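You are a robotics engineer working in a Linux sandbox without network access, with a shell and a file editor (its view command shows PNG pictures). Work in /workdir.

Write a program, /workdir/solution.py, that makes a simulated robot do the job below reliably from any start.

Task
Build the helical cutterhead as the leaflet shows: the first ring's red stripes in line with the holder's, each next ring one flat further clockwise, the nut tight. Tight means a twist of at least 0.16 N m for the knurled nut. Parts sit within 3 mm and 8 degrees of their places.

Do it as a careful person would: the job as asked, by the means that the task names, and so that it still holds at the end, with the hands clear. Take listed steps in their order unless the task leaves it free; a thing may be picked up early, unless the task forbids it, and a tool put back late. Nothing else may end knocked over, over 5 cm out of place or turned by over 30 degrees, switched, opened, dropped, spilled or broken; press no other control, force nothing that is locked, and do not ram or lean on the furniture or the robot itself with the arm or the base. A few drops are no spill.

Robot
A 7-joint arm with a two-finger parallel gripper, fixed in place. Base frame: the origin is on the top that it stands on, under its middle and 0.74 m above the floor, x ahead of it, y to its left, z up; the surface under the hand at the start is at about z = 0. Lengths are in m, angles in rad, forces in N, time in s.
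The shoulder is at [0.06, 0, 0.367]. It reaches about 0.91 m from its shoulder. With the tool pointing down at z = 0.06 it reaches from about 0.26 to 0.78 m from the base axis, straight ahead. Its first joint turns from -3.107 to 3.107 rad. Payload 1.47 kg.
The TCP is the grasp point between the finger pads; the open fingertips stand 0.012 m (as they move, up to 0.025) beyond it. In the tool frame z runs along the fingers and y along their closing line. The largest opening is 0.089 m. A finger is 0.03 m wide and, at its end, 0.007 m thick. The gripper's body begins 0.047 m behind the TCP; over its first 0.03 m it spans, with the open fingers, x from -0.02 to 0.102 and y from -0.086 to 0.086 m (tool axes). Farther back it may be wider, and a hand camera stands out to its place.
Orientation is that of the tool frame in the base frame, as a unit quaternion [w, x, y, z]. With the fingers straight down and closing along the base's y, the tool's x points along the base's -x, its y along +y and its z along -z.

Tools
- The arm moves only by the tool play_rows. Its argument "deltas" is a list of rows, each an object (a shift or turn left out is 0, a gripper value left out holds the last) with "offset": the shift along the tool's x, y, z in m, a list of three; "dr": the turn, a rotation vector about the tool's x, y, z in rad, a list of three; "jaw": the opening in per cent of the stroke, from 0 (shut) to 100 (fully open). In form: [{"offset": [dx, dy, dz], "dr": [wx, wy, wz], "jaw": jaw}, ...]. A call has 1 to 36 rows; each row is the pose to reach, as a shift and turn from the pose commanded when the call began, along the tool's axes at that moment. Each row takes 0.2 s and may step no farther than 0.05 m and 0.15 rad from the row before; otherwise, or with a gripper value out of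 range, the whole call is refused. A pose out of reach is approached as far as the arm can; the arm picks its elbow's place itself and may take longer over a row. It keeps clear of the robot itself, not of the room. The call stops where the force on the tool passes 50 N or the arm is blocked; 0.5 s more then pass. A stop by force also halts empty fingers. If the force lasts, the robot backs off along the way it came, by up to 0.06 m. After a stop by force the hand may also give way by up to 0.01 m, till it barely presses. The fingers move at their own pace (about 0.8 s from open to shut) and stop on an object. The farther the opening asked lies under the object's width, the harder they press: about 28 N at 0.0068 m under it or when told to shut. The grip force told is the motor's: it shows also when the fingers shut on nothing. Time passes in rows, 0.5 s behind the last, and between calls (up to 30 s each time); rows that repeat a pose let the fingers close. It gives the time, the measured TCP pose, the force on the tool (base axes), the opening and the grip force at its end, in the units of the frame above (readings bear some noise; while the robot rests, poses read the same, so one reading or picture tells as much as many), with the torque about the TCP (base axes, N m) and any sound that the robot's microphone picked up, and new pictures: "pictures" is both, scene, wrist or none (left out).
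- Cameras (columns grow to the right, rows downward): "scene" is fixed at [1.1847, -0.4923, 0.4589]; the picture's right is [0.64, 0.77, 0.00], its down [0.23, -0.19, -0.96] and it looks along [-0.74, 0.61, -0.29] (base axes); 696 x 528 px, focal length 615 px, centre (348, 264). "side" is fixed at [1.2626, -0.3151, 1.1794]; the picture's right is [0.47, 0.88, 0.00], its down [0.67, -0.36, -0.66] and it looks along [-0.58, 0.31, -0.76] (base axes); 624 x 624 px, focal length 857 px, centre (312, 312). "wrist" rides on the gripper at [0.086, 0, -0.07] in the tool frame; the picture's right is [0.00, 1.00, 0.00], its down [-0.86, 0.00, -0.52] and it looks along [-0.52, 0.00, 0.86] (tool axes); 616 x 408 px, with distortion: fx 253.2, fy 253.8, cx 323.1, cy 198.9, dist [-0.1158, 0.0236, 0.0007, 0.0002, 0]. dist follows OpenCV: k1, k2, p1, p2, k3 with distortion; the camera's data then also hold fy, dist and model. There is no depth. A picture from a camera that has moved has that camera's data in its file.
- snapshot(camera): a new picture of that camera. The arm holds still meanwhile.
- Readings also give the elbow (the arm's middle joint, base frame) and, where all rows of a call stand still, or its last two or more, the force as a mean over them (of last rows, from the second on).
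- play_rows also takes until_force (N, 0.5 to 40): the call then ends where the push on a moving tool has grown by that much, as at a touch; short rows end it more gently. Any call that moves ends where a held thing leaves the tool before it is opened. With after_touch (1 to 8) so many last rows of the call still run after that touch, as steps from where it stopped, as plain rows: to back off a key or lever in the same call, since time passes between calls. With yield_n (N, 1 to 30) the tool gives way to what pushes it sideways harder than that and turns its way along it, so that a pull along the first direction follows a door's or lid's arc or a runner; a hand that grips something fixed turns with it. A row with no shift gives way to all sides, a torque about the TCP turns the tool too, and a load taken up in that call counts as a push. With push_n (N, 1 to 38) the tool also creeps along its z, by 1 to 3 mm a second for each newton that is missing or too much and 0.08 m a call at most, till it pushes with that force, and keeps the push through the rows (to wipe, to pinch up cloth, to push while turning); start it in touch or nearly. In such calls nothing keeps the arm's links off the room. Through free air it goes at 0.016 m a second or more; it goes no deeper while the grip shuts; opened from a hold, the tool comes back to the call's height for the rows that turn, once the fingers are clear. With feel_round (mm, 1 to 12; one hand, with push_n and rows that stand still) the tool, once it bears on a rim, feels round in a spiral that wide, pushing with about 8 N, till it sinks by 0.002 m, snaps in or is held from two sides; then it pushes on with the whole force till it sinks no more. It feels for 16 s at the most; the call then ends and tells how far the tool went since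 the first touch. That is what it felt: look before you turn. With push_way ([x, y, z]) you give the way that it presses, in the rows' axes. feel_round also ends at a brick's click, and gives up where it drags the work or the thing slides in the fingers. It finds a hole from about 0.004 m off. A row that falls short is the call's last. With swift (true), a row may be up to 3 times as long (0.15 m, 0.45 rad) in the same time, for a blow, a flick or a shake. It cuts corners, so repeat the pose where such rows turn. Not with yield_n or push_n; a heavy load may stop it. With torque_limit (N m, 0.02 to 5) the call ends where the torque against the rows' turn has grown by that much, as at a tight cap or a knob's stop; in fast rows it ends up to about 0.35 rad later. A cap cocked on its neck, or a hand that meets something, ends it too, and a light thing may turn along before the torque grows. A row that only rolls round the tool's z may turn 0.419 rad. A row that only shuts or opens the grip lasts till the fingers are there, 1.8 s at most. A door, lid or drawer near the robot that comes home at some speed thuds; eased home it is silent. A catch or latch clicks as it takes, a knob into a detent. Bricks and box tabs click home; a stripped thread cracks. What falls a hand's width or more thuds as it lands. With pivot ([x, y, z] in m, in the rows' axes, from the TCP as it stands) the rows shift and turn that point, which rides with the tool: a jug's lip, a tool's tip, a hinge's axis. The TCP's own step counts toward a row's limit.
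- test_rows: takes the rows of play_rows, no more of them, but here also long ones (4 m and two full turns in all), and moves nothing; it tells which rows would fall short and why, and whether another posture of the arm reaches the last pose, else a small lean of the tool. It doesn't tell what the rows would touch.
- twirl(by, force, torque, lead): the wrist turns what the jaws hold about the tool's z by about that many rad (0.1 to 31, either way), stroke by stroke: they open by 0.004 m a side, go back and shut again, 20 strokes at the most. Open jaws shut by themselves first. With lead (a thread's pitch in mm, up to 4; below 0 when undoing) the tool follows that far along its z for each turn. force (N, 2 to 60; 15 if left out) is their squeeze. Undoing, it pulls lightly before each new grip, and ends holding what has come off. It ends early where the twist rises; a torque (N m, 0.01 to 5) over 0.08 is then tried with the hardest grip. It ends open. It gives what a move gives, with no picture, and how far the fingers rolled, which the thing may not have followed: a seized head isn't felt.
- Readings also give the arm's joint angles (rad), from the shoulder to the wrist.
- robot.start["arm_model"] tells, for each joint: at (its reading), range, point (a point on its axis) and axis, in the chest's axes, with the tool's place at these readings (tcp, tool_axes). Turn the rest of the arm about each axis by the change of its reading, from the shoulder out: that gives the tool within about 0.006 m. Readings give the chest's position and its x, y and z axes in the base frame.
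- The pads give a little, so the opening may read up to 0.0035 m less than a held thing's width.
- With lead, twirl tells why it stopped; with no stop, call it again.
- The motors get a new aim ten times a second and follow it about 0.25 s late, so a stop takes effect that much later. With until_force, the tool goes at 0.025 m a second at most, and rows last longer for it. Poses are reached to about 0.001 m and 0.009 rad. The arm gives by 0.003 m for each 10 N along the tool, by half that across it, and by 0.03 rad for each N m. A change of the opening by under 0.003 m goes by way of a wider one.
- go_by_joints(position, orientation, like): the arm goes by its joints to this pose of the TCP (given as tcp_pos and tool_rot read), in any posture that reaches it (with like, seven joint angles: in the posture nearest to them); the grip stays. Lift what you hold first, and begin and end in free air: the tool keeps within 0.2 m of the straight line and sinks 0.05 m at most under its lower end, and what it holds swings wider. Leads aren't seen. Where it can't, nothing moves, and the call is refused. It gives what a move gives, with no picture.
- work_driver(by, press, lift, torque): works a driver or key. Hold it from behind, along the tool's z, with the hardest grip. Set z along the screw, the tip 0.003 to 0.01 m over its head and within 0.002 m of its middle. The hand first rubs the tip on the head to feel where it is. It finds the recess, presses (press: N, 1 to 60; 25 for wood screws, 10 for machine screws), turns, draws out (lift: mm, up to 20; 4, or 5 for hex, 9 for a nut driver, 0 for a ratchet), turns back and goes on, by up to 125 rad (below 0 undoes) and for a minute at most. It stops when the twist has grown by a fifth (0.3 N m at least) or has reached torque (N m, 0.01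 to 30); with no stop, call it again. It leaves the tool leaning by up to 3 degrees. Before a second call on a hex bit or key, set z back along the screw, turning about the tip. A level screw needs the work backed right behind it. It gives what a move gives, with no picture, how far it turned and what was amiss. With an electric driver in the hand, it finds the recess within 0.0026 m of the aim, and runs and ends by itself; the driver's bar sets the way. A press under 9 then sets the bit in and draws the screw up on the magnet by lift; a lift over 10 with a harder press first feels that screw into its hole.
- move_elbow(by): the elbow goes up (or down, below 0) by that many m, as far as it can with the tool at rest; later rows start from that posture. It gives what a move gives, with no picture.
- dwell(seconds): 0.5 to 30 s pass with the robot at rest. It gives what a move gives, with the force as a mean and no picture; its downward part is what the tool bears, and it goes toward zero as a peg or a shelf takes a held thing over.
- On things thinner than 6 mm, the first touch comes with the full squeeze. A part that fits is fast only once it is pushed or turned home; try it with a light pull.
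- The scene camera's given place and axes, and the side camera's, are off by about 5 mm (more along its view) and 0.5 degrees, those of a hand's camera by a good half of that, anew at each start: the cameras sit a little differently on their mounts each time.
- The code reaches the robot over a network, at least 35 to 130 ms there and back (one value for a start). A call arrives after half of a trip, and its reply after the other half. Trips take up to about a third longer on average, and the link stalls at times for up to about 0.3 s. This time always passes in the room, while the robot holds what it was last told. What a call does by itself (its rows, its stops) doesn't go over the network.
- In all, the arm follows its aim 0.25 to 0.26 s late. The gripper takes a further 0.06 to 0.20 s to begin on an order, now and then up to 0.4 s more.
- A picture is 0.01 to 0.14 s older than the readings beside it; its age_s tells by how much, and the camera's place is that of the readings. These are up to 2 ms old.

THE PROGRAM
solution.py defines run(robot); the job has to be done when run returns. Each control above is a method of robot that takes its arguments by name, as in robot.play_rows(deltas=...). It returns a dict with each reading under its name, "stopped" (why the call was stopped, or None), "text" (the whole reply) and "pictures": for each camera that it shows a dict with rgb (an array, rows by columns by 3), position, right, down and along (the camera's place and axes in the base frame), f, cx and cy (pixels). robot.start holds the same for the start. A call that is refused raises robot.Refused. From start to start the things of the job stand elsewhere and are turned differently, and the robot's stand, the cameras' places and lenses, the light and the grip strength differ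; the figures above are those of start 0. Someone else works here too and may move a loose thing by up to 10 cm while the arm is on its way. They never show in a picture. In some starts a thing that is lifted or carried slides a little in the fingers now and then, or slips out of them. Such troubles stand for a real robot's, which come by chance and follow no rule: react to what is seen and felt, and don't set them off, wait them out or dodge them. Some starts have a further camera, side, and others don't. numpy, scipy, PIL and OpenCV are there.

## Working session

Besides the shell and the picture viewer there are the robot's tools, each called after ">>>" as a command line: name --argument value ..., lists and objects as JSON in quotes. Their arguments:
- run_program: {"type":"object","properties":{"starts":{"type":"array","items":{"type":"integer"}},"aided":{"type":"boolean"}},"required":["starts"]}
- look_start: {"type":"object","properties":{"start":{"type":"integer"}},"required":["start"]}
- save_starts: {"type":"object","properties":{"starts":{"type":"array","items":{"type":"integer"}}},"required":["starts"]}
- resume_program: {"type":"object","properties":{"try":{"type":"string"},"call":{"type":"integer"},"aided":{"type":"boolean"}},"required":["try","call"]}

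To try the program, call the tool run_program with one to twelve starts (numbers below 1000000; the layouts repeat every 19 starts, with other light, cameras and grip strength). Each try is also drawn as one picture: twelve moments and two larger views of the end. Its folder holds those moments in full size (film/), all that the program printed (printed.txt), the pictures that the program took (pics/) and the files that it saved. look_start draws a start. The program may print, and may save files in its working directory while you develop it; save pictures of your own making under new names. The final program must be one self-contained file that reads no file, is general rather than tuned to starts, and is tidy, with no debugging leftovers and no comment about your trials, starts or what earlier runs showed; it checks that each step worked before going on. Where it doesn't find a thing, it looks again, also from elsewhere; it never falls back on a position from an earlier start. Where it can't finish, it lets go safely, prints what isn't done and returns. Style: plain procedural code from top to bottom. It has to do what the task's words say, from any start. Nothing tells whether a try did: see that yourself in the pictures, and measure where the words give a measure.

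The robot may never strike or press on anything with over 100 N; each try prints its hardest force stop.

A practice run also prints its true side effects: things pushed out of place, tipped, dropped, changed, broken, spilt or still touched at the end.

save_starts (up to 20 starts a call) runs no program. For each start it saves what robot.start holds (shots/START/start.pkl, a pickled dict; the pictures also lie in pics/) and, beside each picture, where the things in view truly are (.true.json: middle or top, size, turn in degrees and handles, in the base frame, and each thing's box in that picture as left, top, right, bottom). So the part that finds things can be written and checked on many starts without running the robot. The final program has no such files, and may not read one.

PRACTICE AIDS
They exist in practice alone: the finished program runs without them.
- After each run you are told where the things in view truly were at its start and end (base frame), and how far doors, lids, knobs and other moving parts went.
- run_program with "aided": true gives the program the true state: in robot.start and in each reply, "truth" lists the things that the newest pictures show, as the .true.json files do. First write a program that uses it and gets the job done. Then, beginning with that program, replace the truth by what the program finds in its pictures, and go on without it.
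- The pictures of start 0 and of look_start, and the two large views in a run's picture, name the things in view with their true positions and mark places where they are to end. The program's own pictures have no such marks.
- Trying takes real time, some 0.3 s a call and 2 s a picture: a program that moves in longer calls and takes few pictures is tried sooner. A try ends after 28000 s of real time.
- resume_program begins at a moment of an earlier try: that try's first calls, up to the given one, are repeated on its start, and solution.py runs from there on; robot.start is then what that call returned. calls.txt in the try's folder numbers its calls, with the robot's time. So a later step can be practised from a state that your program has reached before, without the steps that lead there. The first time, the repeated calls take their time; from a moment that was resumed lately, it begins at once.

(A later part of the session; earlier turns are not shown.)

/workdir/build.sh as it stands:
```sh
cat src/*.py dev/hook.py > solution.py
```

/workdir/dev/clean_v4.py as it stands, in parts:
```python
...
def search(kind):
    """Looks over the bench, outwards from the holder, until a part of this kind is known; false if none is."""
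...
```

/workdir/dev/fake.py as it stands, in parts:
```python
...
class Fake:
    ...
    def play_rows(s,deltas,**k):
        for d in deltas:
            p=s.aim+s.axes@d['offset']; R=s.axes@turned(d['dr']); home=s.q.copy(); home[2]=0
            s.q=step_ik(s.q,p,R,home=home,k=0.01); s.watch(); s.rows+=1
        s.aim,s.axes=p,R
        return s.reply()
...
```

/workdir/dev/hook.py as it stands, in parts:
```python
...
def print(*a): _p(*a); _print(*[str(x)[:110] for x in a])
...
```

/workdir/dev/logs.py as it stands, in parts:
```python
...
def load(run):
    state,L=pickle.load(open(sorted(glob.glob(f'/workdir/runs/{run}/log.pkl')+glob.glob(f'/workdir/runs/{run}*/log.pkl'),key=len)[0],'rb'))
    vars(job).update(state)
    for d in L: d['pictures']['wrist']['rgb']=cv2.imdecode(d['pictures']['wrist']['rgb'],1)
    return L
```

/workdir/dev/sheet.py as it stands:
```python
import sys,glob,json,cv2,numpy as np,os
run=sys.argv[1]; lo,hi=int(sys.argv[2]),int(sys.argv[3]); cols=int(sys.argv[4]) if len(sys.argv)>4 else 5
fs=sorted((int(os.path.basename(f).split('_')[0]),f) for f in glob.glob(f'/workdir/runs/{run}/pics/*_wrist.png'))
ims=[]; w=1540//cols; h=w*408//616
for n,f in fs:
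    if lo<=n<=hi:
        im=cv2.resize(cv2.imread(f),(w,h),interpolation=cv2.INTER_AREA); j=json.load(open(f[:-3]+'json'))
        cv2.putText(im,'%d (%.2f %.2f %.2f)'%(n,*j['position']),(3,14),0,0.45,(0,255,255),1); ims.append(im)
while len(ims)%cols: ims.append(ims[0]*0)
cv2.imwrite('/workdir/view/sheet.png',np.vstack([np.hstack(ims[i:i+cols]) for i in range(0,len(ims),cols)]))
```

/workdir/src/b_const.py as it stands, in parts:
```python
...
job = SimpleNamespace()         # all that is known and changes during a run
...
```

View /workdir/view/sheet_a.png

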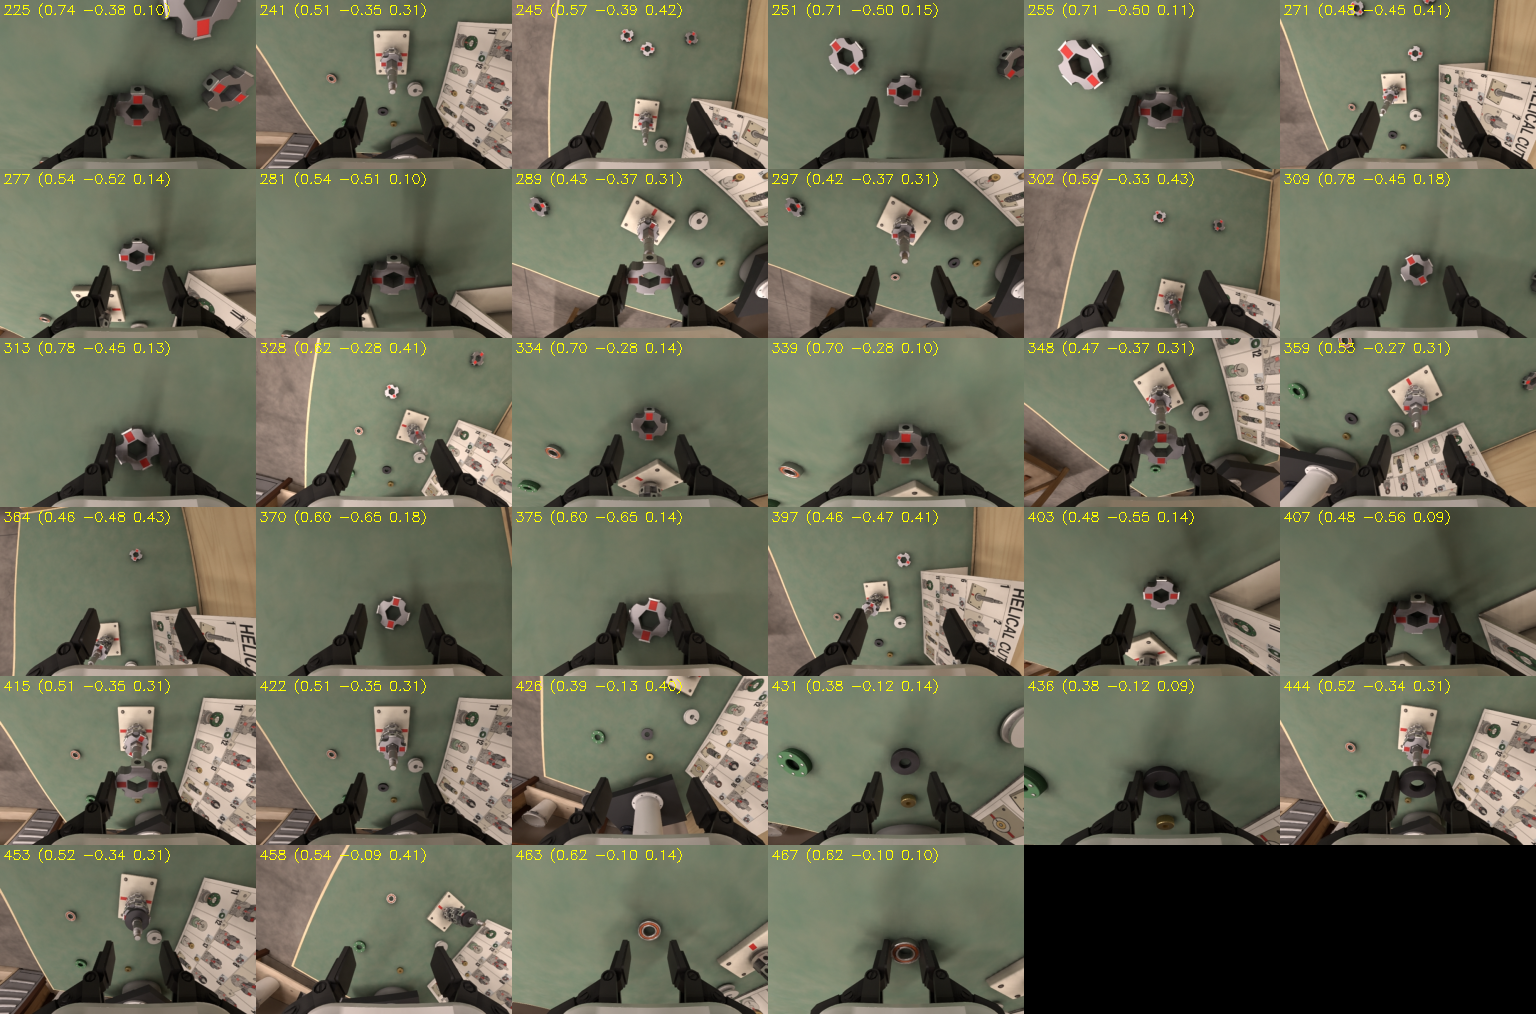

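View /workdir/view/sheet_b.png

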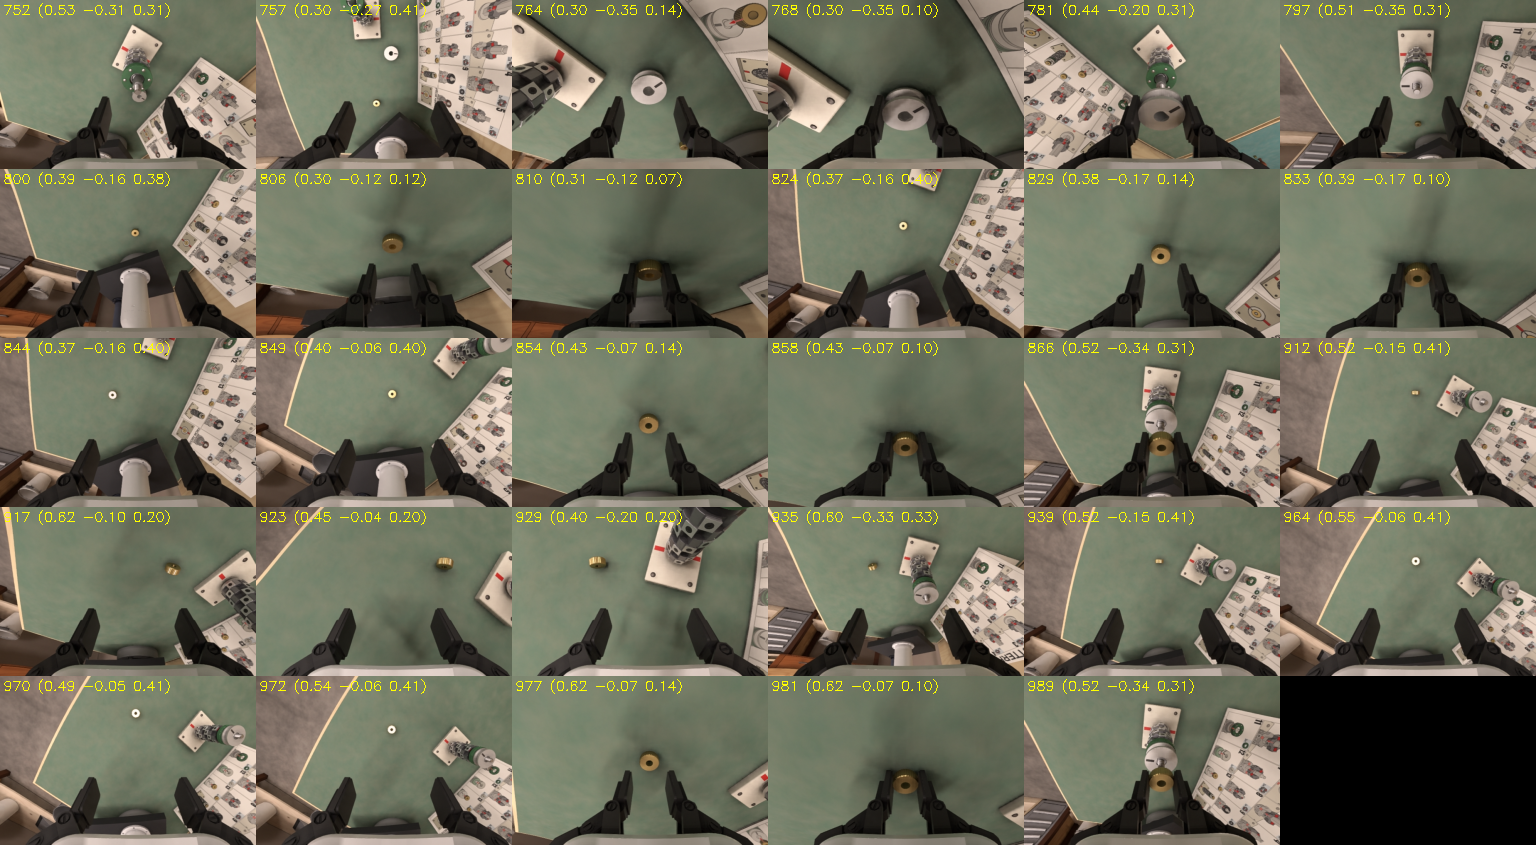

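```bash
cd /workdir && cat > solution.py <<'E'
def run(robot):
    s = robot.start
    print(s["text"][:900])
    for t in s.get("truth", []):
        if abs(t["centre"][0] - s["tcp_pos"][0]) < 0.09 and abs(t["centre"][1] - s["tcp_pos"][1]) < 0.09: print(t["name"], t["centre"], t["tilt"])
    r = robot.play_rows(deltas=[{}], pictures="both")
    print(r["grip_width"], r["grasp_force"], r["tcp_pos"])
    for t in r.get("truth", []):
        if abs(t["centre"][0] - s["tcp_pos"][0]) < 0.09 and abs(t["centre"][1] - s["tcp_pos"][1]) < 0.09: print(t["name"], t["centre"], t["tilt"])
E
```

```text
(no output)
```

>>> resume_program --try "035_start97" --call 60 --aided true

```text
start 97: the program ran to its end; ended at 97 s after 1 calls; force stops 0; side effects: none; picture: runs/036_start97/film.png
truly, at the start (base frame, m): cutter ring middle [0.677, -0.289, 0.008], turned -99.0 degrees; cutter ring middle [0.585, -0.322, 0.008], turned -173.0 degrees; cutter ring middle [0.742, -0.428, 0.008], turned -93.0 degrees; cutter ring middle [0.375, -0.384, 0.008], turned 36.0 degrees; cutter ring middle [0.65, -0.458, 0.008], turned 140.0 degrees; cutter ring middle [0.58, -0.625, 0.008], turned -154.0 degrees; cutter ring middle [0.468, -0.48, 0.008], turned -42.0 degrees; end collar middle [0.299, -0.095, 0.005], turned -156.0 degrees; ball bearing middle [0.533, -0.086, 0.005], turned 139.0 degrees; bearing housing middle [0.362, 0.083, 0.007], turned 133.0 degrees; drive pulley middle [0.302, -0.262, 0.012], turned -52.0 degrees; knurled nut middle [0.209, -0.07, 0.007], turned -175.0 degrees; leaflet middle [0.166, -0.406, 0.133], turned 136.0 degrees
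truly, at the end (base frame, m): cutter ring middle [0.677, -0.289, 0.008], turned -99.0 degrees; cutter ring middle [0.585, -0.322, 0.008], turned -173.0 degrees; cutter ring middle [0.742, -0.428, 0.008], turned -93.0 degrees; cutter ring middle [0.426, -0.382, 0.008], turned 135.0 degrees; cutter ring middle [0.65, -0.458, 0.008], turned 140.0 degrees; cutter ring middle [0.58, -0.625, 0.008], turned -154.0 degrees; cutter ring middle [0.468, -0.48, 0.008], turned -42.0 degrees; end collar middle [0.299, -0.095, 0.005], turned -156.0 degrees; ball bearing middle [0.533, -0.086, 0.005], turned 139.0 degrees; bearing housing middle [0.362, 0.083, 0.007], turned 133.0 degrees; drive pulley middle [0.302, -0.262, 0.012], turned -52.0 degrees; knurled nut middle [0.209, -0.07, 0.007], turned -175.0 degrees; leaflet middle [0.166, -0.406, 0.133], turned 136.0 degrees
time_s: 95.7
tcp_pos: [0.3764, -0.383, 0.211]
tool_rot: [0.002, 0.889, -0.457, -0.001]
force: [0.5, 0.1, -0.7]
torque: [-0.04, 0.0, -0.01]
grip_width: 0.0425
grasp_force: 0.1
joint angles: [-0.845, 0.239, -0.035, 2.098, 0.007, 0.806, 0.065]
elbow: [0.1377, -0.09, 0.6398]
joints allow a turn about the tool's z of: [3.142, -3.84]
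chest position: [0.0002, -0.0001, 0.3669]
chest axes: [[1.0, 0.0, 0.0], [0.0, 1.0, 0.0], [0.0, 0.0, 1.0]]
heard: thud
cutter ring [0.421, -0.37, 0.022] 34
0.0 17.8 [0.376, -0.3831, 0.2118]
cutter ring [0.426, -0.382, 0.008] 0
```

>>> resume_program --try "035_start97" --call 61 --aided true

```text
start 97: the program ran to its end; ended at 98 s after 1 calls; force stops 0; side effects: none; picture: runs/037_start97/film.png
truly, at the start (base frame, m): cutter ring middle [0.677, -0.289, 0.008], turned -99.0 degrees; cutter ring middle [0.585, -0.322, 0.008], turned -173.0 degrees; cutter ring middle [0.742, -0.428, 0.008], turned -93.0 degrees; cutter ring middle [0.375, -0.384, 0.008], turned 36.0 degrees; cutter ring middle [0.65, -0.458, 0.008], turned 140.0 degrees; cutter ring middle [0.58, -0.625, 0.008], turned -154.0 degrees; cutter ring middle [0.468, -0.48, 0.008], turned -42.0 degrees; end collar middle [0.299, -0.095, 0.005], turned -156.0 degrees; ball bearing middle [0.533, -0.086, 0.005], turned 139.0 degrees; bearing housing middle [0.362, 0.083, 0.007], turned 133.0 degrees; drive pulley middle [0.302, -0.262, 0.012], turned -52.0 degrees; knurled nut middle [0.209, -0.07, 0.007], turned -175.0 degrees; leaflet middle [0.166, -0.406, 0.133], turned 136.0 degrees
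truly, at the end (base frame, m): cutter ring middle [0.677, -0.289, 0.008], turned -99.0 degrees; cutter ring middle [0.585, -0.322, 0.008], turned -173.0 degrees; cutter ring middle [0.742, -0.428, 0.008], turned -93.0 degrees; cutter ring middle [0.426, -0.382, 0.008], turned 135.0 degrees; cutter ring middle [0.65, -0.458, 0.008], turned 140.0 degrees; cutter ring middle [0.58, -0.625, 0.008], turned -154.0 degrees; cutter ring middle [0.468, -0.48, 0.008], turned -42.0 degrees; end collar middle [0.299, -0.095, 0.005], turned -156.0 degrees; ball bearing middle [0.533, -0.086, 0.005], turned 139.0 degrees; bearing housing middle [0.362, 0.083, 0.007], turned 133.0 degrees; drive pulley middle [0.302, -0.262, 0.012], turned -52.0 degrees; knurled nut middle [0.209, -0.07, 0.007], turned -175.0 degrees; leaflet middle [0.166, -0.406, 0.133], turned 136.0 degrees
time_s: 96.7
tcp_pos: [0.3791, -0.3868, 0.2506]
tool_rot: [0.004, 0.889, -0.457, 0.011]
force: [1.6, -1.4, 4.5]
torque: [0.09, 0.1, -0.01]
grip_width: 0.0001
grasp_force: 18.0
joint angles: [-0.834, 0.176, -0.049, 2.061, 0.01, 0.881, 0.061]
elbow: [0.1267, -0.077, 0.6468]
joints allow a turn about the tool's z of: [2.967, -3.142]
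chest position: [0.0001, -0.0, 0.3669]
chest axes: [[1.0, 0.0, 0.0002], [0.0, 1.0, -0.0002], [-0.0002, 0.0002, 1.0]]
stopped in row 3: the held thing left the tool; the commanded pose is now the measured one
cutter ring [0.426, -0.382, 0.008] 0
0.0001 18.3 [0.3766, -0.3837, 0.2442]
cutter ring [0.426, -0.382, 0.008] 0
```

```bash
cd /workdir && cat > solution.py <<'E'
def run(robot):
    s = robot.start
    print(s["time_s"], s["tcp_pos"], s["grip_width"], s["stopped"], [l for l in s["text"].split("\n") if "heard" in l])
    robot.dwell(seconds=2)
E
awk 'NR>=100 && NR<=300' runs/035_start97/calls.txt | awk '{printf "%s:%s%s ", $1,$2,($4=="play_rows"?"":"("substr($4,1,4)")")}'
```

```text
100:145.2 101:146.6 102:147.9 103:149.3 104:150.3 105:151.0 106:152.6 107:153.3 108:154.1 109:156.7 110:158.2 111:158.3(test) 112:159.6 113:161.0 114:161.7 115:162.6 116:164.7 117:166.4 118:167.2 119:168.3 120:169.9 121:171.2 122:172.8 123:174.1 124:175.5 125:176.9 126:178.0 127:178.8 128:179.6 129:180.4 130:181.4 131:185.5 132:187.0 133:188.2 134:188.9 135:189.7 136:191.2 137:192.6 138:193.7 139:194.5 140:197.2 141:197.2(test) 142:198.8 143:200.1 144:200.8 145:201.7 146:203.9 147:205.5 148:206.4 149:207.5 150:209.1 151:210.6 152:212.0 153:213.4 154:214.6 155:215.3 156:216.1 157:216.9 158:217.9 159:222.1 160:223.2 161:224.4 162:225.2 163:225.9 164:227.4 165:228.9 166:229.8 167:230.6 168:232.9 169:233.8 170:233.9(test) 171:235.4 172:237.3 173:238.8 174:238.9(test) 175:239.9 176:240.8 177:242.2 178:243.5 179:244.7 180:245.5 181:247.3 182:248.0 183:250.5 184:251.4 185:251.4(test) 186:253.0 187:254.9 188:256.4 189:257.3 190:259.4 191:261.1 192:261.9 193:263.0 194:264.6 195:266.1 196:267.4 197:268.8 198:269.6 199:271.0 200:272.2 201:273.0 202:273.8 203:275.1 204:276.5 205:277.9 206:278.9 207:279.6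 208:281.2 209:282.4 210:284.0(go_b) 211:284.8 212:287.3 213:287.4(test) 214:288.9 215:290.8 216:292.3 217:293.3 218:295.5 219:297.1 220:297.9 221:298.9 222:300.5 223:302.0 224:303.5 225:304.5(move) 226:304.6(test) 227:306.2 228:307.5 229:310.4 230:311.6 231:312.7 232:314.1 233:315.5 234:316.3 235:317.0 236:319.3 237:319.3(test) 238:321.5 239:322.8 240:323.5 241:324.4 242:326.5 243:328.2 244:329.0 245:330.1 246:331.7 247:333.2 248:334.7 249:336.1 250:337.0 251:337.8 252:338.6 253:339.4 254:340.4 255:344.5 256:345.6 257:346.8 258:348.3 259:349.2 260:350.7 261:352.1 262:353.5 263:354.4 264:355.2 265:357.3 266:358.3 267:358.4(test) 268:359.9 269:361.8 270:363.3 271:364.2 272:366.5 273:368.2 274:368.9 275:369.9 276:371.5 277:373.0 278:375.1 279:375.2(test) 280:377.3 281:378.6 282:381.5 283:382.5 284:383.7 285:385.0 286:386.6 287:387.3 288:388.1 289:390.3 290:391.4 291:391.5(test) 292:393.0 293:394.3 294:395.1 295:395.9 296:398.1 297:399.8 298:400.6 299:401.7 300:403.2 
```

>>> resume_program --try "035_start97" --call 170 --aided true

```text
start 97: the program ran to its end; ended at 236 s after 1 calls; force stops 0; side effects: none; picture: runs/038_start97/film.png
truly, at the start (base frame, m): cutter ring middle [0.677, -0.289, 0.008], turned -99.0 degrees; cutter ring middle [0.585, -0.322, 0.008], turned -173.0 degrees; cutter ring middle [0.742, -0.428, 0.008], turned -93.0 degrees; cutter ring middle [0.375, -0.384, 0.008], turned 36.0 degrees; cutter ring middle [0.65, -0.458, 0.008], turned 140.0 degrees; cutter ring middle [0.58, -0.625, 0.008], turned -154.0 degrees; cutter ring middle [0.468, -0.48, 0.008], turned -42.0 degrees; end collar middle [0.299, -0.095, 0.005], turned -156.0 degrees; ball bearing middle [0.533, -0.086, 0.005], turned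 139.0 degrees; bearing housing middle [0.362, 0.083, 0.007], turned 133.0 degrees; drive pulley middle [0.302, -0.262, 0.012], turned -52.0 degrees; knurled nut middle [0.209, -0.07, 0.007], turned -175.0 degrees; leaflet middle [0.166, -0.406, 0.133], turned 136.0 degrees
truly, at the end (base frame, m): cutter ring middle [0.677, -0.289, 0.008], turned -99.0 degrees; cutter ring middle [0.445, -0.29, 0.053], turned 75.0 degrees; cutter ring middle [0.742, -0.428, 0.008], turned -93.0 degrees; cutter ring middle [0.446, -0.29, 0.038], turned -45.0 degrees; cutter ring middle [0.65, -0.458, 0.008], turned 140.0 degrees; cutter ring middle [0.58, -0.625, 0.008], turned -154.0 degrees; cutter ring middle [0.446, -0.29, 0.068], turned 15.0 degrees; end collar middle [0.299, -0.095, 0.005], turned -156.0 degrees; ball bearing middle [0.533, -0.086, 0.005], turned 139.0 degrees; bearing housing middle [0.362, 0.083, 0.007], turned 133.0 degrees; drive pulley middle [0.302, -0.262, 0.012], turned -52.0 degrees; knurled nut middle [0.209, -0.07, 0.007], turned -175.0 degrees
233.9 [0.6596, -0.2804, 0.3199] 0.0637 None []
```

>>> resume_program --try "035_start97" --call 200 --aided true

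```text
start 97: the program ran to its end; ended at 274 s after 1 calls; force stops 0; side effects: none; picture: runs/039_start97/film.png
truly, at the start (base frame, m): cutter ring middle [0.677, -0.289, 0.008], turned -99.0 degrees; cutter ring middle [0.585, -0.322, 0.008], turned -173.0 degrees; cutter ring middle [0.742, -0.428, 0.008], turned -93.0 degrees; cutter ring middle [0.375, -0.384, 0.008], turned 36.0 degrees; cutter ring middle [0.65, -0.458, 0.008], turned 140.0 degrees; cutter ring middle [0.58, -0.625, 0.008], turned -154.0 degrees; cutter ring middle [0.468, -0.48, 0.008], turned -42.0 degrees; end collar middle [0.299, -0.095, 0.005], turned -156.0 degrees; ball bearing middle [0.533, -0.086, 0.005], turned 139.0 degrees; bearing housing middle [0.362, 0.083, 0.007], turned 133.0 degrees; drive pulley middle [0.302, -0.262, 0.012], turned -52.0 degrees; knurled nut middle [0.209, -0.07, 0.007], turned -175.0 degrees; leaflet middle [0.166, -0.406, 0.133], turned 136.0 degrees
truly, at the end (base frame, m): cutter ring middle [0.446, -0.29, 0.083], turned -45.0 degrees; cutter ring middle [0.445, -0.29, 0.053], turned 75.0 degrees; cutter ring middle [0.742, -0.428, 0.008], turned -93.0 degrees; cutter ring middle [0.446, -0.29, 0.038], turned -45.0 degrees; cutter ring middle [0.65, -0.458, 0.008], turned 140.0 degrees; cutter ring middle [0.58, -0.625, 0.008], turned -154.0 degrees; cutter ring middle [0.446, -0.29, 0.068], turned 15.0 degrees; end collar middle [0.299, -0.095, 0.005], turned -156.0 degrees; ball bearing middle [0.533, -0.086, 0.005], turned 139.0 degrees; bearing housing middle [0.362, 0.083, 0.007], turned 133.0 degrees; drive pulley middle [0.302, -0.262, 0.012], turned -52.0 degrees; knurled nut middle [0.209,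 -0.07, 0.007], turned -175.0 degrees; leaflet middle [0.166, -0.406, 0.133], turned 136.0 degrees
271.9 [0.4449, -0.2899, 0.2399] 0.0637 None []
```

>>> resume_program --try "035_start97" --call 236 --aided true

```text
start 97: the program ran to its end; ended at 321 s after 1 calls; force stops 0; side effects: none; picture: runs/040_start97/film.png
truly, at the start (base frame, m): cutter ring middle [0.677, -0.289, 0.008], turned -99.0 degrees; cutter ring middle [0.585, -0.322, 0.008], turned -173.0 degrees; cutter ring middle [0.742, -0.428, 0.008], turned -93.0 degrees; cutter ring middle [0.375, -0.384, 0.008], turned 36.0 degrees; cutter ring middle [0.65, -0.458, 0.008], turned 140.0 degrees; cutter ring middle [0.58, -0.625, 0.008], turned -154.0 degrees; cutter ring middle [0.468, -0.48, 0.008], turned -42.0 degrees; end collar middle [0.299, -0.095, 0.005], turned -156.0 degrees; ball bearing middle [0.533, -0.086, 0.005], turned 139.0 degrees; bearing housing middle [0.362, 0.083, 0.007], turned 133.0 degrees; drive pulley middle [0.302, -0.262, 0.012], turned -52.0 degrees; knurled nut middle [0.209, -0.07, 0.007], turned -175.0 degrees; leaflet middle [0.166, -0.406, 0.133], turned 136.0 degrees
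truly, at the end (base frame, m): cutter ring middle [0.446, -0.29, 0.083], turned -45.0 degrees; cutter ring middle [0.445, -0.29, 0.053], turned 75.0 degrees; cutter ring middle [0.742, -0.428, 0.008], turned -93.0 degrees; cutter ring middle [0.446, -0.29, 0.038], turned -45.0 degrees; cutter ring middle [0.48, -0.45, 0.008], turned 132.0 degrees; cutter ring middle [0.58, -0.625, 0.008], turned -154.0 degrees; cutter ring middle [0.446, -0.29, 0.068], turned 15.0 degrees; end collar middle [0.299, -0.095, 0.005], turned -156.0 degrees; ball bearing middle [0.533, -0.086, 0.005], turned 139.0 degrees; bearing housing middle [0.362, 0.083, 0.007], turned 133.0 degrees; drive pulley middle [0.302, -0.262, 0.012], turned -52.0 degrees; knurled nut middle [0.209, -0.07, 0.007], turned -175.0 degrees; leaflet middle [0.166, -0.406, 0.133], turned 136.0 degrees
318.4 [0.479, -0.4511, 0.3209] 0.0629 None []
```

>>> resume_program --try "035_start97" --call 936 --aided true

```text
start 97: the program ran to its end; ended at 1211 s after 1 calls; force stops 1, the hardest at 50 N; side effects: none; picture: runs/041_start97/film.png
truly, at the start (base frame, m): cutter ring middle [0.677, -0.289, 0.008], turned -99.0 degrees; cutter ring middle [0.585, -0.322, 0.008], turned -173.0 degrees; cutter ring middle [0.742, -0.428, 0.008], turned -93.0 degrees; cutter ring middle [0.375, -0.384, 0.008], turned 36.0 degrees; cutter ring middle [0.65, -0.458, 0.008], turned 140.0 degrees; cutter ring middle [0.58, -0.625, 0.008], turned -154.0 degrees; cutter ring middle [0.468, -0.48, 0.008], turned -42.0 degrees; end collar middle [0.299, -0.095, 0.005], turned -156.0 degrees; ball bearing middle [0.533, -0.086, 0.005], turned 139.0 degrees; bearing housing middle [0.362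, 0.083, 0.007], turned 133.0 degrees; drive pulley middle [0.302, -0.262, 0.012], turned -52.0 degrees; knurled nut middle [0.209, -0.07, 0.007], turned -175.0 degrees; leaflet middle [0.166, -0.406, 0.133], turned 136.0 degrees
truly, at the end (base frame, m): cutter ring middle [0.446, -0.29, 0.083], turned -45.0 degrees; cutter ring middle [0.445, -0.29, 0.053], turned 75.0 degrees; cutter ring middle [0.446, -0.29, 0.113], turned -164.0 degrees; cutter ring middle [0.446, -0.29, 0.038], turned -45.0 degrees; cutter ring middle [0.445, -0.29, 0.098], turned 75.0 degrees; cutter ring middle [0.445, -0.29, 0.128], turned 136.0 degrees; cutter ring middle [0.446, -0.29, 0.068], turned 15.0 degrees; end collar middle [0.446, -0.29, 0.14], turned -172.0 degrees; ball bearing middle [0.445, -0.29, 0.15], turned 116.0 degrees; bearing housing middle [0.356, 0.084, 0.007], turned 126.0 degrees; drive pulley middle [0.302, -0.262, 0.012], turned -52.0 degrees; knurled nut middle [0.209, -0.07, 0.007], turned -175.0 degrees; leaflet middle [0.166, -0.406, 0.133], turned 136.0 degrees
1208.1 [0.4455, -0.2902, 0.2184] 0.0001 stopped in row 3: the force on the tool changed by as much as was asked; the commanded pose now lies on the row's line, as far along as the tool got []
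```

```bash
cd /workdir && python3 dev/sheet.py 035_start97 475 745 6
```

```text
(no output)
```

View /workdir/view/sheet.png

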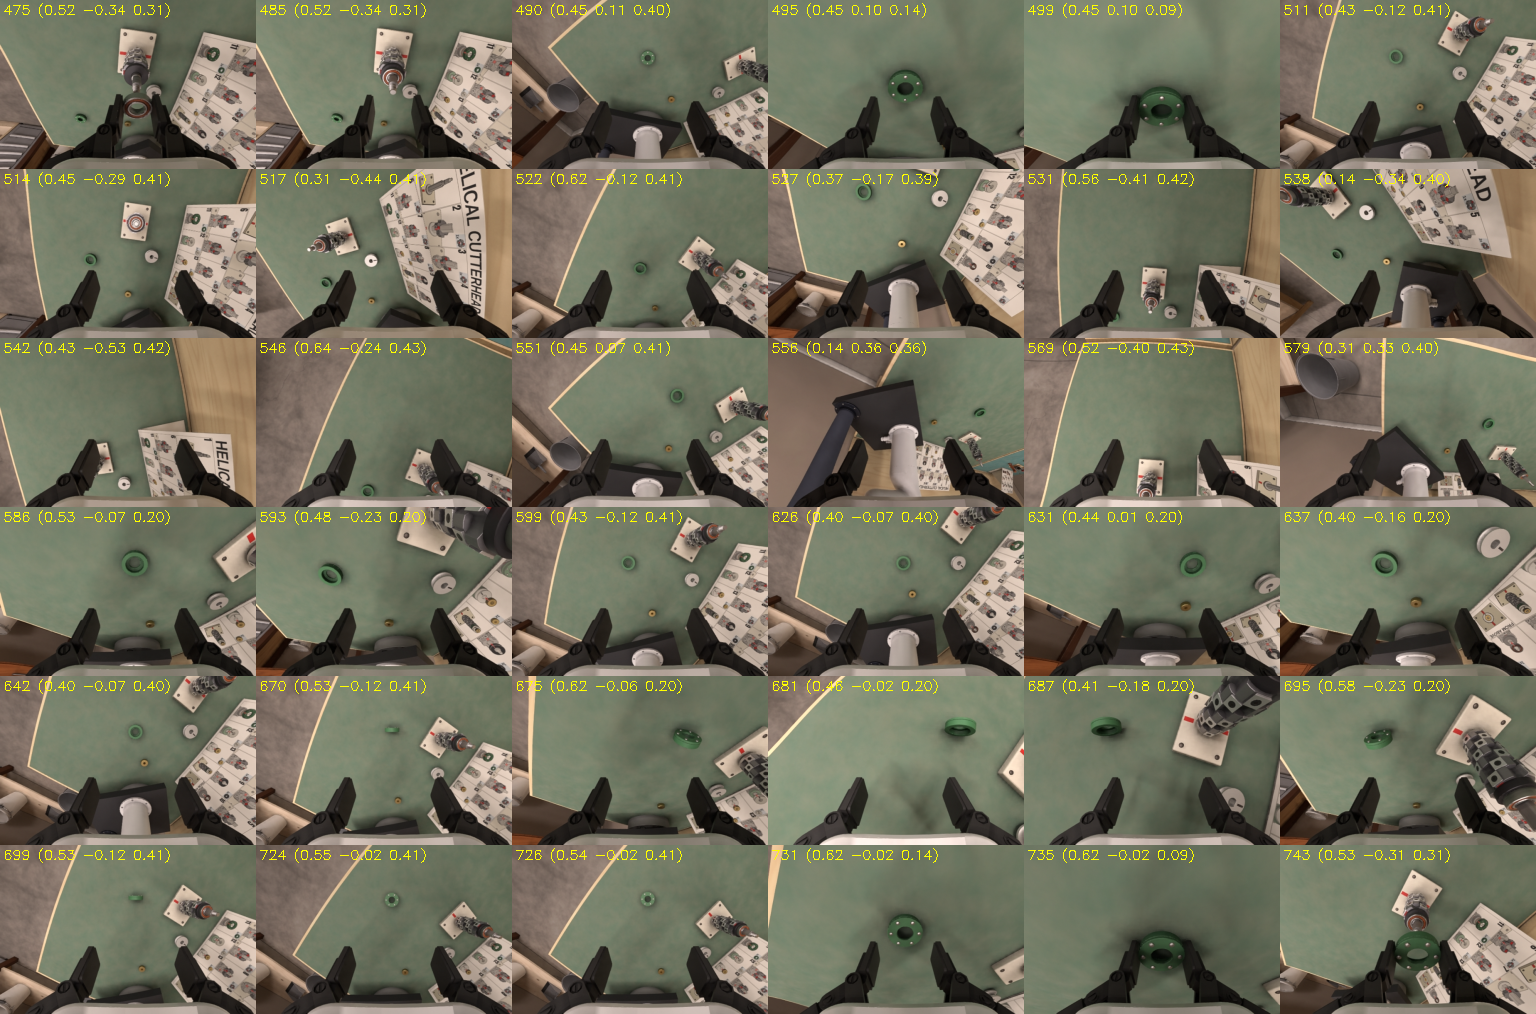

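```bash
cd /workdir && cat > solution.py <<'E'
def run(robot):
    s = robot.start
    print(s["time_s"], s["tcp_pos"], s["grip_width"], s["grasp_force"])
    for k in range(3):
        r = robot.play_rows(deltas=[{"offset": [0, 0, -0.0365 * (i + 1) * (k == 0)]} for i in range(4)])
        print(r["time_s"], r["tcp_pos"], r["grip_width"], r["grasp_force"], r["stopped"], [l for l in r["text"].split("\n") if "heard" in l])
    robot.play_rows(deltas=[{"jaw": 70}])
    robot.dwell(seconds=3)
E
python3 - <<'E'
import pickle,glob,numpy as np
for f in sorted(glob.glob('runs/03[013]_*/log.pkl')):
    st,log=pickle.load(open(f,'rb'))
    g=[d['grasp_force'] for d in log if d.get('held') is not None and d['grasp_force']>1]
    n=open(f.replace('log.pkl','printed.txt')).read().count('left the tool')
    print(f.split('/')[1][4:], '%.0f'%np.median(g), n, end=' | ')
E
```

```text
start41 28 0 | start42 22 1 | start43 28 0 | start44 26 0 | start45 28 1 | start46 28 0 | start47 28 0 | start48 28 1 | start49 28 0 | start50 28 0 | start52 28 3 | start54 28 0 | start51 28 0 | start53 28 3 | start55 26 1 | start56 28 3 | start57 21 0 | start58 22 0 | start59 25 0 | start60 28 0 | start64 28 6 | start67 28 0 | start71 28 0 | start73 28 0 | start61 28 0 | start62 28 5 | start63 28 5 | start65 27 0 | start66 23 6 | start68 28 3 | start69 23 0 | start70 28 0 | start72 28 1 | start74 28 0 | start75 28 2 | start78 28 0 | 
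```

>>> resume_program --try "035_start97" --call 59 --aided true

```text
start 97: the program ran to its end; ended at 103 s after 5 calls; force stops 0; side effects: none; picture: runs/042_start97/film.png
truly, at the start (base frame, m): cutter ring middle [0.677, -0.289, 0.008], turned -99.0 degrees; cutter ring middle [0.585, -0.322, 0.008], turned -173.0 degrees; cutter ring middle [0.742, -0.428, 0.008], turned -93.0 degrees; cutter ring middle [0.375, -0.384, 0.008], turned 36.0 degrees; cutter ring middle [0.65, -0.458, 0.008], turned 140.0 degrees; cutter ring middle [0.58, -0.625, 0.008], turned -154.0 degrees; cutter ring middle [0.468, -0.48, 0.008], turned -42.0 degrees; end collar middle [0.299, -0.095, 0.005], turned -156.0 degrees; ball bearing middle [0.533, -0.086, 0.005], turned 139.0 degrees; bearing housing middle [0.362, 0.083, 0.007], turned 133.0 degrees; drive pulley middle [0.302, -0.262, 0.012], turned -52.0 degrees; knurled nut middle [0.209, -0.07, 0.007], turned -175.0 degrees; leaflet middle [0.166, -0.406, 0.133], turned 136.0 degrees
truly, at the end (base frame, m): cutter ring middle [0.677, -0.289, 0.008], turned -99.0 degrees; cutter ring middle [0.585, -0.322, 0.008], turned -173.0 degrees; cutter ring middle [0.742, -0.428, 0.008], turned -93.0 degrees; cutter ring middle [0.318, -0.375, 0.008], turned 48.0 degrees; cutter ring middle [0.65, -0.458, 0.008], turned 140.0 degrees; cutter ring middle [0.58, -0.625, 0.008], turned -154.0 degrees; cutter ring middle [0.468, -0.48, 0.008], turned -42.0 degrees; end collar middle [0.299, -0.095, 0.005], turned -156.0 degrees; ball bearing middle [0.533, -0.086, 0.005], turned 139.0 degrees; bearing housing middle [0.362, 0.083, 0.007], turned 133.0 degrees; drive pulley middle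 [0.302, -0.262, 0.012], turned -52.0 degrees; knurled nut middle [0.209, -0.07, 0.007], turned -175.0 degrees; leaflet middle [0.166, -0.407, 0.133], turned 136.0 degrees
94.3 [0.3761, -0.3836, 0.0687] 0.0521 23.1
95.9 [0.3764, -0.383, 0.2146] 0.0415 0.2 None ['heard: thud']
96.7 [0.3764, -0.3832, 0.2146] 0.0 17.6 stopped in row 2: the held thing left the tool; the commanded pose is now the measured one []
98.1 [0.3764, -0.3831, 0.2145] 0.0 18.0 None []
```

```bash
cd /workdir && cp dev/clean_v4.py solution.py && python3 - <<'E'
import glob,re
for f in sorted(glob.glob('runs/0[23]*_*/dev.txt')):
    L=open(f).read().split('\n'); out=[]
    for i,l in enumerate(L):
        if 'left the tool' in l and l.startswith('   ['):
            n=int(re.search(r'\[(\d+)',l).group(1)); row=re.search(r'row (\d+)',l); row=row.group(1) if row else '-'
            th=[int(re.search(r'\[(\d+)',m).group(1))-n for m in L[max(i-3,0):i+3] if 'heard' in m and 'thud' in m]
            out.append('r%s%s'%(row,th))
    if out: print(f.split('/')[1], 'built' if any('is built' in l for l in L) else 'NOT', ' '.join(out))
E
grep -c thud runs/033_start61/dev.txt; grep thud runs/033_start61/dev.txt | cut -c1-60
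```

```text
020_start18 NOT r17[0] r2[] r12[0] r16[0] r3[]
025_start18 built r10[0] r7[0] r2[] r2[]
030_start42 built r12[0]
030_start45 built r3[]
030_start48 built r8[]
030_start52 built r12[0] r11[0] r3[]
031_start53 built r8[0] r16[0] r10[0]
031_start55 built r7[]
031_start56 built r13[0] r2[] r8[0]
031_start64 built r2[] r3[] r8[0] r4[] r3[] r3[]
033_start62 built r2[] r7[] r2[] r3[] r14[0]
033_start63 built r3[-1, 0] r2[] r3[] r2[] r11[0]
033_start66 built r19[0] r8[] r9[0] r8[] r8[] r13[0]
033_start68 built r11[0] r3[] r14[0]
033_start72 built r3[]
033_start75 built r4[] r10[0]
0
```

```bash
cd /workdir && grep -n -B4 -A3 "left the tool" runs/033_start63/dev.txt | cut -c1-170 | head -70; grep -n -B3 -A2 "left the tool" runs/031_start64/dev.txt | cut -c1-150 | head -50
```

```text
5-[32 75s] hover cutter ring [397.3  39.3   0.5] yaw 152 score 1.00 tl 0 rel 0.00 lean 0.26 
6-[36 81s] pre cutter ring [397.6  39.    0.5] yaw 152 score 0.97 tl 0 rel -0.60 lean 0.00 
7-[40 87s] grip cutter ring [397.5  39.    0.5] yaw 153 score 0.91 tl 0 rel -0.60 lean 0.00 
8-   [42] text: heard: thud [-0.077, -0.026, 0.499, 2.093, 0.017, 1.068, 0.424]
9:   [43 92s] play_rows: stopped in row 3: the held thing left the tool; the commanded pose is now the measured one
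10-   [43] text: heard: thud [-0.066, 0.031, 0.497, 2.152, -0.017, 0.972, 0.45]
11:Setback: stopped in row 3: the held thing left the tool; the commanded pose is now the measured one.
12-[43 92s] setback F [-0.7 -0.1 -0.6] w 0.0000
13-[48 97s] seat cutter ring [479.9 190.3 130.3] yaw -14 score 0.66 tl 0 rel -0.43 lean 0.00 
14-[52 104s] elbow [0.168, -0.949, 0.463, 2.763, 0.447, 1.14, -0.389] F [-0.2  0.4  0.4] w 0.0886
--
58-[210 351s] grip cutter ring [222.6  11.4   0.5] yaw 146 score 0.80 tl 0 rel 0.03 lean -0.30 
59-[219 365s] hover cutter ring [340.8   9.7   0.5] yaw 143 score 1.00 tl 0 rel 0.00 lean 0.14 
60-[223 371s] pre cutter ring [341.    9.4   0.5] yaw 144 score 0.98 tl 0 rel -0.68 lean 0.00 
61-[227 377s] grip cutter ring [341.    9.4   0.5] yaw 144 score 0.91 tl 0 rel -0.67 lean 0.00 
62:   [229 379s] play_rows: stopped in row 2: the held thing left the tool; the commanded pose is now the measured one
63:Setback: stopped in row 2: the held thing left the tool; the commanded pose is now the measured one.
64-[229 379s] setback F [-0.1 -0.5  0.5] w 0.0000
65-[238 389s] hover cutter ring [345.5  13.5   0.5] yaw 143 score 1.00 tl 0 rel -0.00 lean 0.15 
66-[239 392s] elbow [-0.374, -0.695, 0.365, 2.623, 0.244, 1.19, 0.461] F [-0.3 -0.1 -0.8] w 0.0625
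67-   [240] text: out of reach, approached as far as the arm can: row 1 [-0.201, -0.661, 0.216, 2.627, 0.141, 1.169, 0.557]
68-[240 393s] elbow [-0.201, -0.661, 0.216, 2.627, 0.141, 1.169, 0.557] chest axes: [[1.0, 0.0, 0.0], [0.0, 1.0, 0.0], [0.0, 0.0, 1.0]] F [0.  0.5 0.3] w 0.0625
69-[243 396s] pre cutter ring [345.8  13.2   0.5] yaw 144 score 0.97 tl 0 rel -0.69 lean 0.00 
70-[247 401s] grip cutter ring [345.7  13.2   0.5] yaw 144 score 0.90 tl 0 rel -0.68 lean 0.00 
71:   [249 404s] play_rows: stopped in row 3: the held thing left the tool; the commanded pose is now the measured one
72:Setback: stopped in row 3: the held thing left the tool; the commanded pose is now the measured one.
73-[249 404s] setback F [-0.9 -0.2 -0.7] w 0.0001
74-[257 413s] elbow [-0.274, -0.855, 0.283, 2.759, 0.257, 1.075, -0.218] F [ 0.3 -0.2 -1.3] w 0.0883
75-   [258] text: out of reach, approached as far as the arm can: row 1 [-0.12, -0.833, 0.148, 2.765, 0.133, 1.052, -0.11]
--
79-   [262] text: out of reach, approached as far as the arm can: row 1 [-0.082, -0.648, 0.113, 2.627, 0.07, 1.161, 0.618]
80-[262 419s] elbow [-0.082, -0.648, 0.113, 2.627, 0.07, 1.161, 0.618] chest axes: [[1.0, 0.0, 0.0], [0.0, 1.0, 0.0], [0.0, 0.0, 1.0]] F [-1.1 -1.  -0.2] w 0.0634
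81-[265 422s] pre cutter ring [346.5  12.3   0.5] yaw 144 score 0.97 tl 0 rel -0.68 lean 0.00 
82-[269 428s] grip cutter ring [346.7  12.9   0.5] yaw 144 score 0.90 tl 0 rel -0.68 lean 0.00 
83:   [270 430s] play_rows: stopped in row 2: the held thing left the tool; the commanded pose is now the measured one
84:Setback: stopped in row 2: the held thing left the tool; the commanded pose is now the measured one.
85-[270 430s] setback F [-1.1  0.1  0.6] w 0.0001
86-[278 440s] elbow [-0.264, -0.852, 0.269, 2.761, 0.25, 1.075, -0.223] F [-0.4  0.2 -1.1] w 0.0889
87-   [279] text: out of reach, approached as far as the arm can: row 1 [-0.122, -0.833, 0.148, 2.765, 0.138, 1.056, -0.122]
--
116-[374 582s] seat ball bearing [479.9 190.3 144.9] yaw 0 score 1.00 tl 0 rel 0.00 lean 0.00 
117-[376 584s] hover bearing housing [604.6 118.8   0.5] yaw -9 score 0.91 tl 0 rel -0.00 lean 0.26 
118-[380 590s] pre bearing housing [604.3 118.7   0.5] yaw -8 score 0.92 tl 0 rel -0.02 lean 0.00 
119-[384 596s] grip bearing housing [604.3 120.1   0.5] yaw -8 score 0.88 tl 0 rel -0.01 lean 0.00 
120:   [386 600s] play_rows: stopped in row 11: the held thing left the tool; the commanded pose is now the measured one
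121-   [386] text: heard: thud [0.18, 0.035, 0.215, 2.021, -0.014, 1.086, 0.086]
122:Setback: stopped in row 11: the held thing left the tool; the commanded pose is now the measured one.
123-[386 600s] setback F [0.  0.2 0.8] w 0.0001
124-[394 610s] hover bearing housing [605.2 118.    0.5] yaw 21 score 0.91 tl 0 rel -0.00 lean 0.26 
125-[398 615s] pre bearing housing [604.7 118.1   0.5] yaw 21 score 0.93 tl 0 rel -0.03 lean 0.00 
11-[53 107s] hover cutter ring [343.7 235.9   0.5] yaw -95 score 1.00 tl 0 rel 0.00 lean 0.26 
12-[57 113s] pre cutter ring [343.9 235.7   0.5] yaw -95 score 1.00 tl 0 rel 0.79 lean 0.00 
13-[61 119s] grip cutter ring [343.5 236.1   0.5] yaw -95 score 0.99 tl 0 rel 0.78 lean 0.00 
14:   [62 121s] play_rows: stopped in row 2: the held thing left the tool; the commanded pose is now the measured one
15:Setback: stopped in row 2: the held thing left the tool; the commanded pose is now the measured one.
16-[62 121s] setback F [ 0.   0.1 -0.3] w 0.0000
17-[69 130s] elbow [0.241, -0.874, 0.419, 2.777, 0.435, 0.967, -0.351] F [-0.4 -0.6 -0.5] w 0.0887
--
29-[96 170s] hover cutter ring [368.5  60.9   0.5] yaw -117 score 1.00 tl 0 rel -0.00 lean 0.22 
30-[100 175s] pre cutter ring [369.1  60.5   0.5] yaw -117 score 0.98 tl 0 rel -0.67 lean 0.00 
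31-[104 180s] grip cutter ring [369.1  61.    0.5] yaw -117 score 0.90 tl 0 rel -0.66 lean 0.00 
32:   [106 182s] play_rows: stopped in row 3: the held thing left the tool; the commanded pose is now the measured one
33:Setback: stopped in row 3: the held thing left the tool; the commanded pose is now the measured one.
34-[106 182s] setback F [-0.7 -0.7 -0.7] w 0.0000
35-[114 192s] elbow [-0.136, -0.892, 0.298, 2.798, 0.307, 1.0, -0.25] F [-0.3  0.1 -0.3] w 0.0887
--
41-[119 198s] elbow [0.007, -0.539, 0.169, 2.552, 0.093, 1.124, 0.59] chest axes: [[1.0, 0.0, 0.0], [0.0, 1.0, 0.0], [0.0, 0.0, 1.0]] F [-0.4 -0.1  0.
42-[122 201s] pre cutter ring [369.3  60.9   0.5] yaw -117 score 0.98 tl 0 rel -0.67 lean 0.00 
43-[126 206s] grip cutter ring [368.8  60.9   0.5] yaw -117 score 0.90 tl 0 rel -0.67 lean 0.00 
44:   [128 209s] play_rows: stopped in row 8: the held thing left the tool; the commanded pose is now the measured one
45-   [128] text: heard: thud [-0.037, -0.541, 0.216, 2.601, 0.126, 1.061, 0.555]
46:Setback: stopped in row 8: the held thing left the tool; the commanded pose is now the measured one.
47-[128 209s] setback F [-0.6 -0.6 -0.2] w 0.0000
48-[136 217s] elbow [-0.138, -0.887, 0.295, 2.796, 0.305, 1.002, -0.257] F [-1.  -0.2  0.4] w 0.0888
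--
98-[251 382s] hover cutter ring [166.2 200.    0.5] yaw 122 score 1.00 tl 0 rel 0.00 lean 0.01 
99-[255 388s] pre cutter ring [166.7 199.5   0.5] yaw 123 score 0.95 tl 0 rel -0.80 lean -0.45 
100-[259 394s] grip cutter ring [166.4 199.1   0.5] yaw 123 score 0.87 tl 0 rel -0.85 lean -0.45 
101:   [261 396s] play_rows: stopped in row 4: the held thing left the tool; the commanded pose is now the measured one
102:Setback: stopped in row 4: the held thing left the tool; the commanded pose is now the measured one.
103-[261 396s] setback F [-1.4 -1.2 -0.1] w 0.0003
104-[268 404s] elbow [0.679, -0.805, 0.291, 2.704, 0.234, 1.178, -0.216] F [-0.4  0.  -0.2] w 0.0886
--
116-[310 468s] hover end collar [712.7 125.4   0.5] yaw 0 score 0.90 tl 0 rel -0.00 lean 0.28 
117-[314 476s] pre end collar [713.4 125.5   0.5] yaw 0 score 0.91 tl 0 rel -0.02 lean 0.00 
118-[318 481s] grip end collar [713.3 125.2   0.5] yaw 0 score 0.89 tl 0 rel -0.02 lean 0.00 
119:   [320 483s] play_rows: stopped in row 3: the held thing left the tool; the commanded pose is now the measured one
120:Setback: stopped in row 3: the held thing left the tool; the commanded pose is now the measured one.
121-[320 483s] setback F [0.9 0.9 1.6] w 0.0000
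122-[328 493s] hover end collar [712.7 124.1   0.5] yaw 0 score 0.91 tl 0 rel -0.00 lean 0.27 
--
136-[376 558s] hover bearing housing [653.3 333.1   0.5] yaw 15 score 0.91 tl 0 rel -0.00 lean 0.31 
137-[380 563s] pre bearing housing [653.3 332.9   0.5] yaw 15 score 0.92 tl 0 rel -0.08 lean 0.00 
138-[384 568s] grip bearing housing [653.1 332.8   0.5] yaw 14 score 0.91 tl 0 rel -0.08 lean 0.00 
139:   [386 570s] play_rows: stopped in row 3: the held thing left the tool; the commanded pose is now the measured one
140:Setback: stopped in row 3: the held thing left the tool; the commanded pose is now the measured one.
141-[386 570s] setback F [0.8 0.4 3.4] w 0.0000
142-[388 572s] track [-3.3 -1.1 -7.4] 0.010 [0.279, 1.023, 0.384, 1.147, -0.372, 1.047, 0.255]
```

```bash
cd /workdir && sh build.sh && grep -c "job.dev" solution.py
```

```text
23
```

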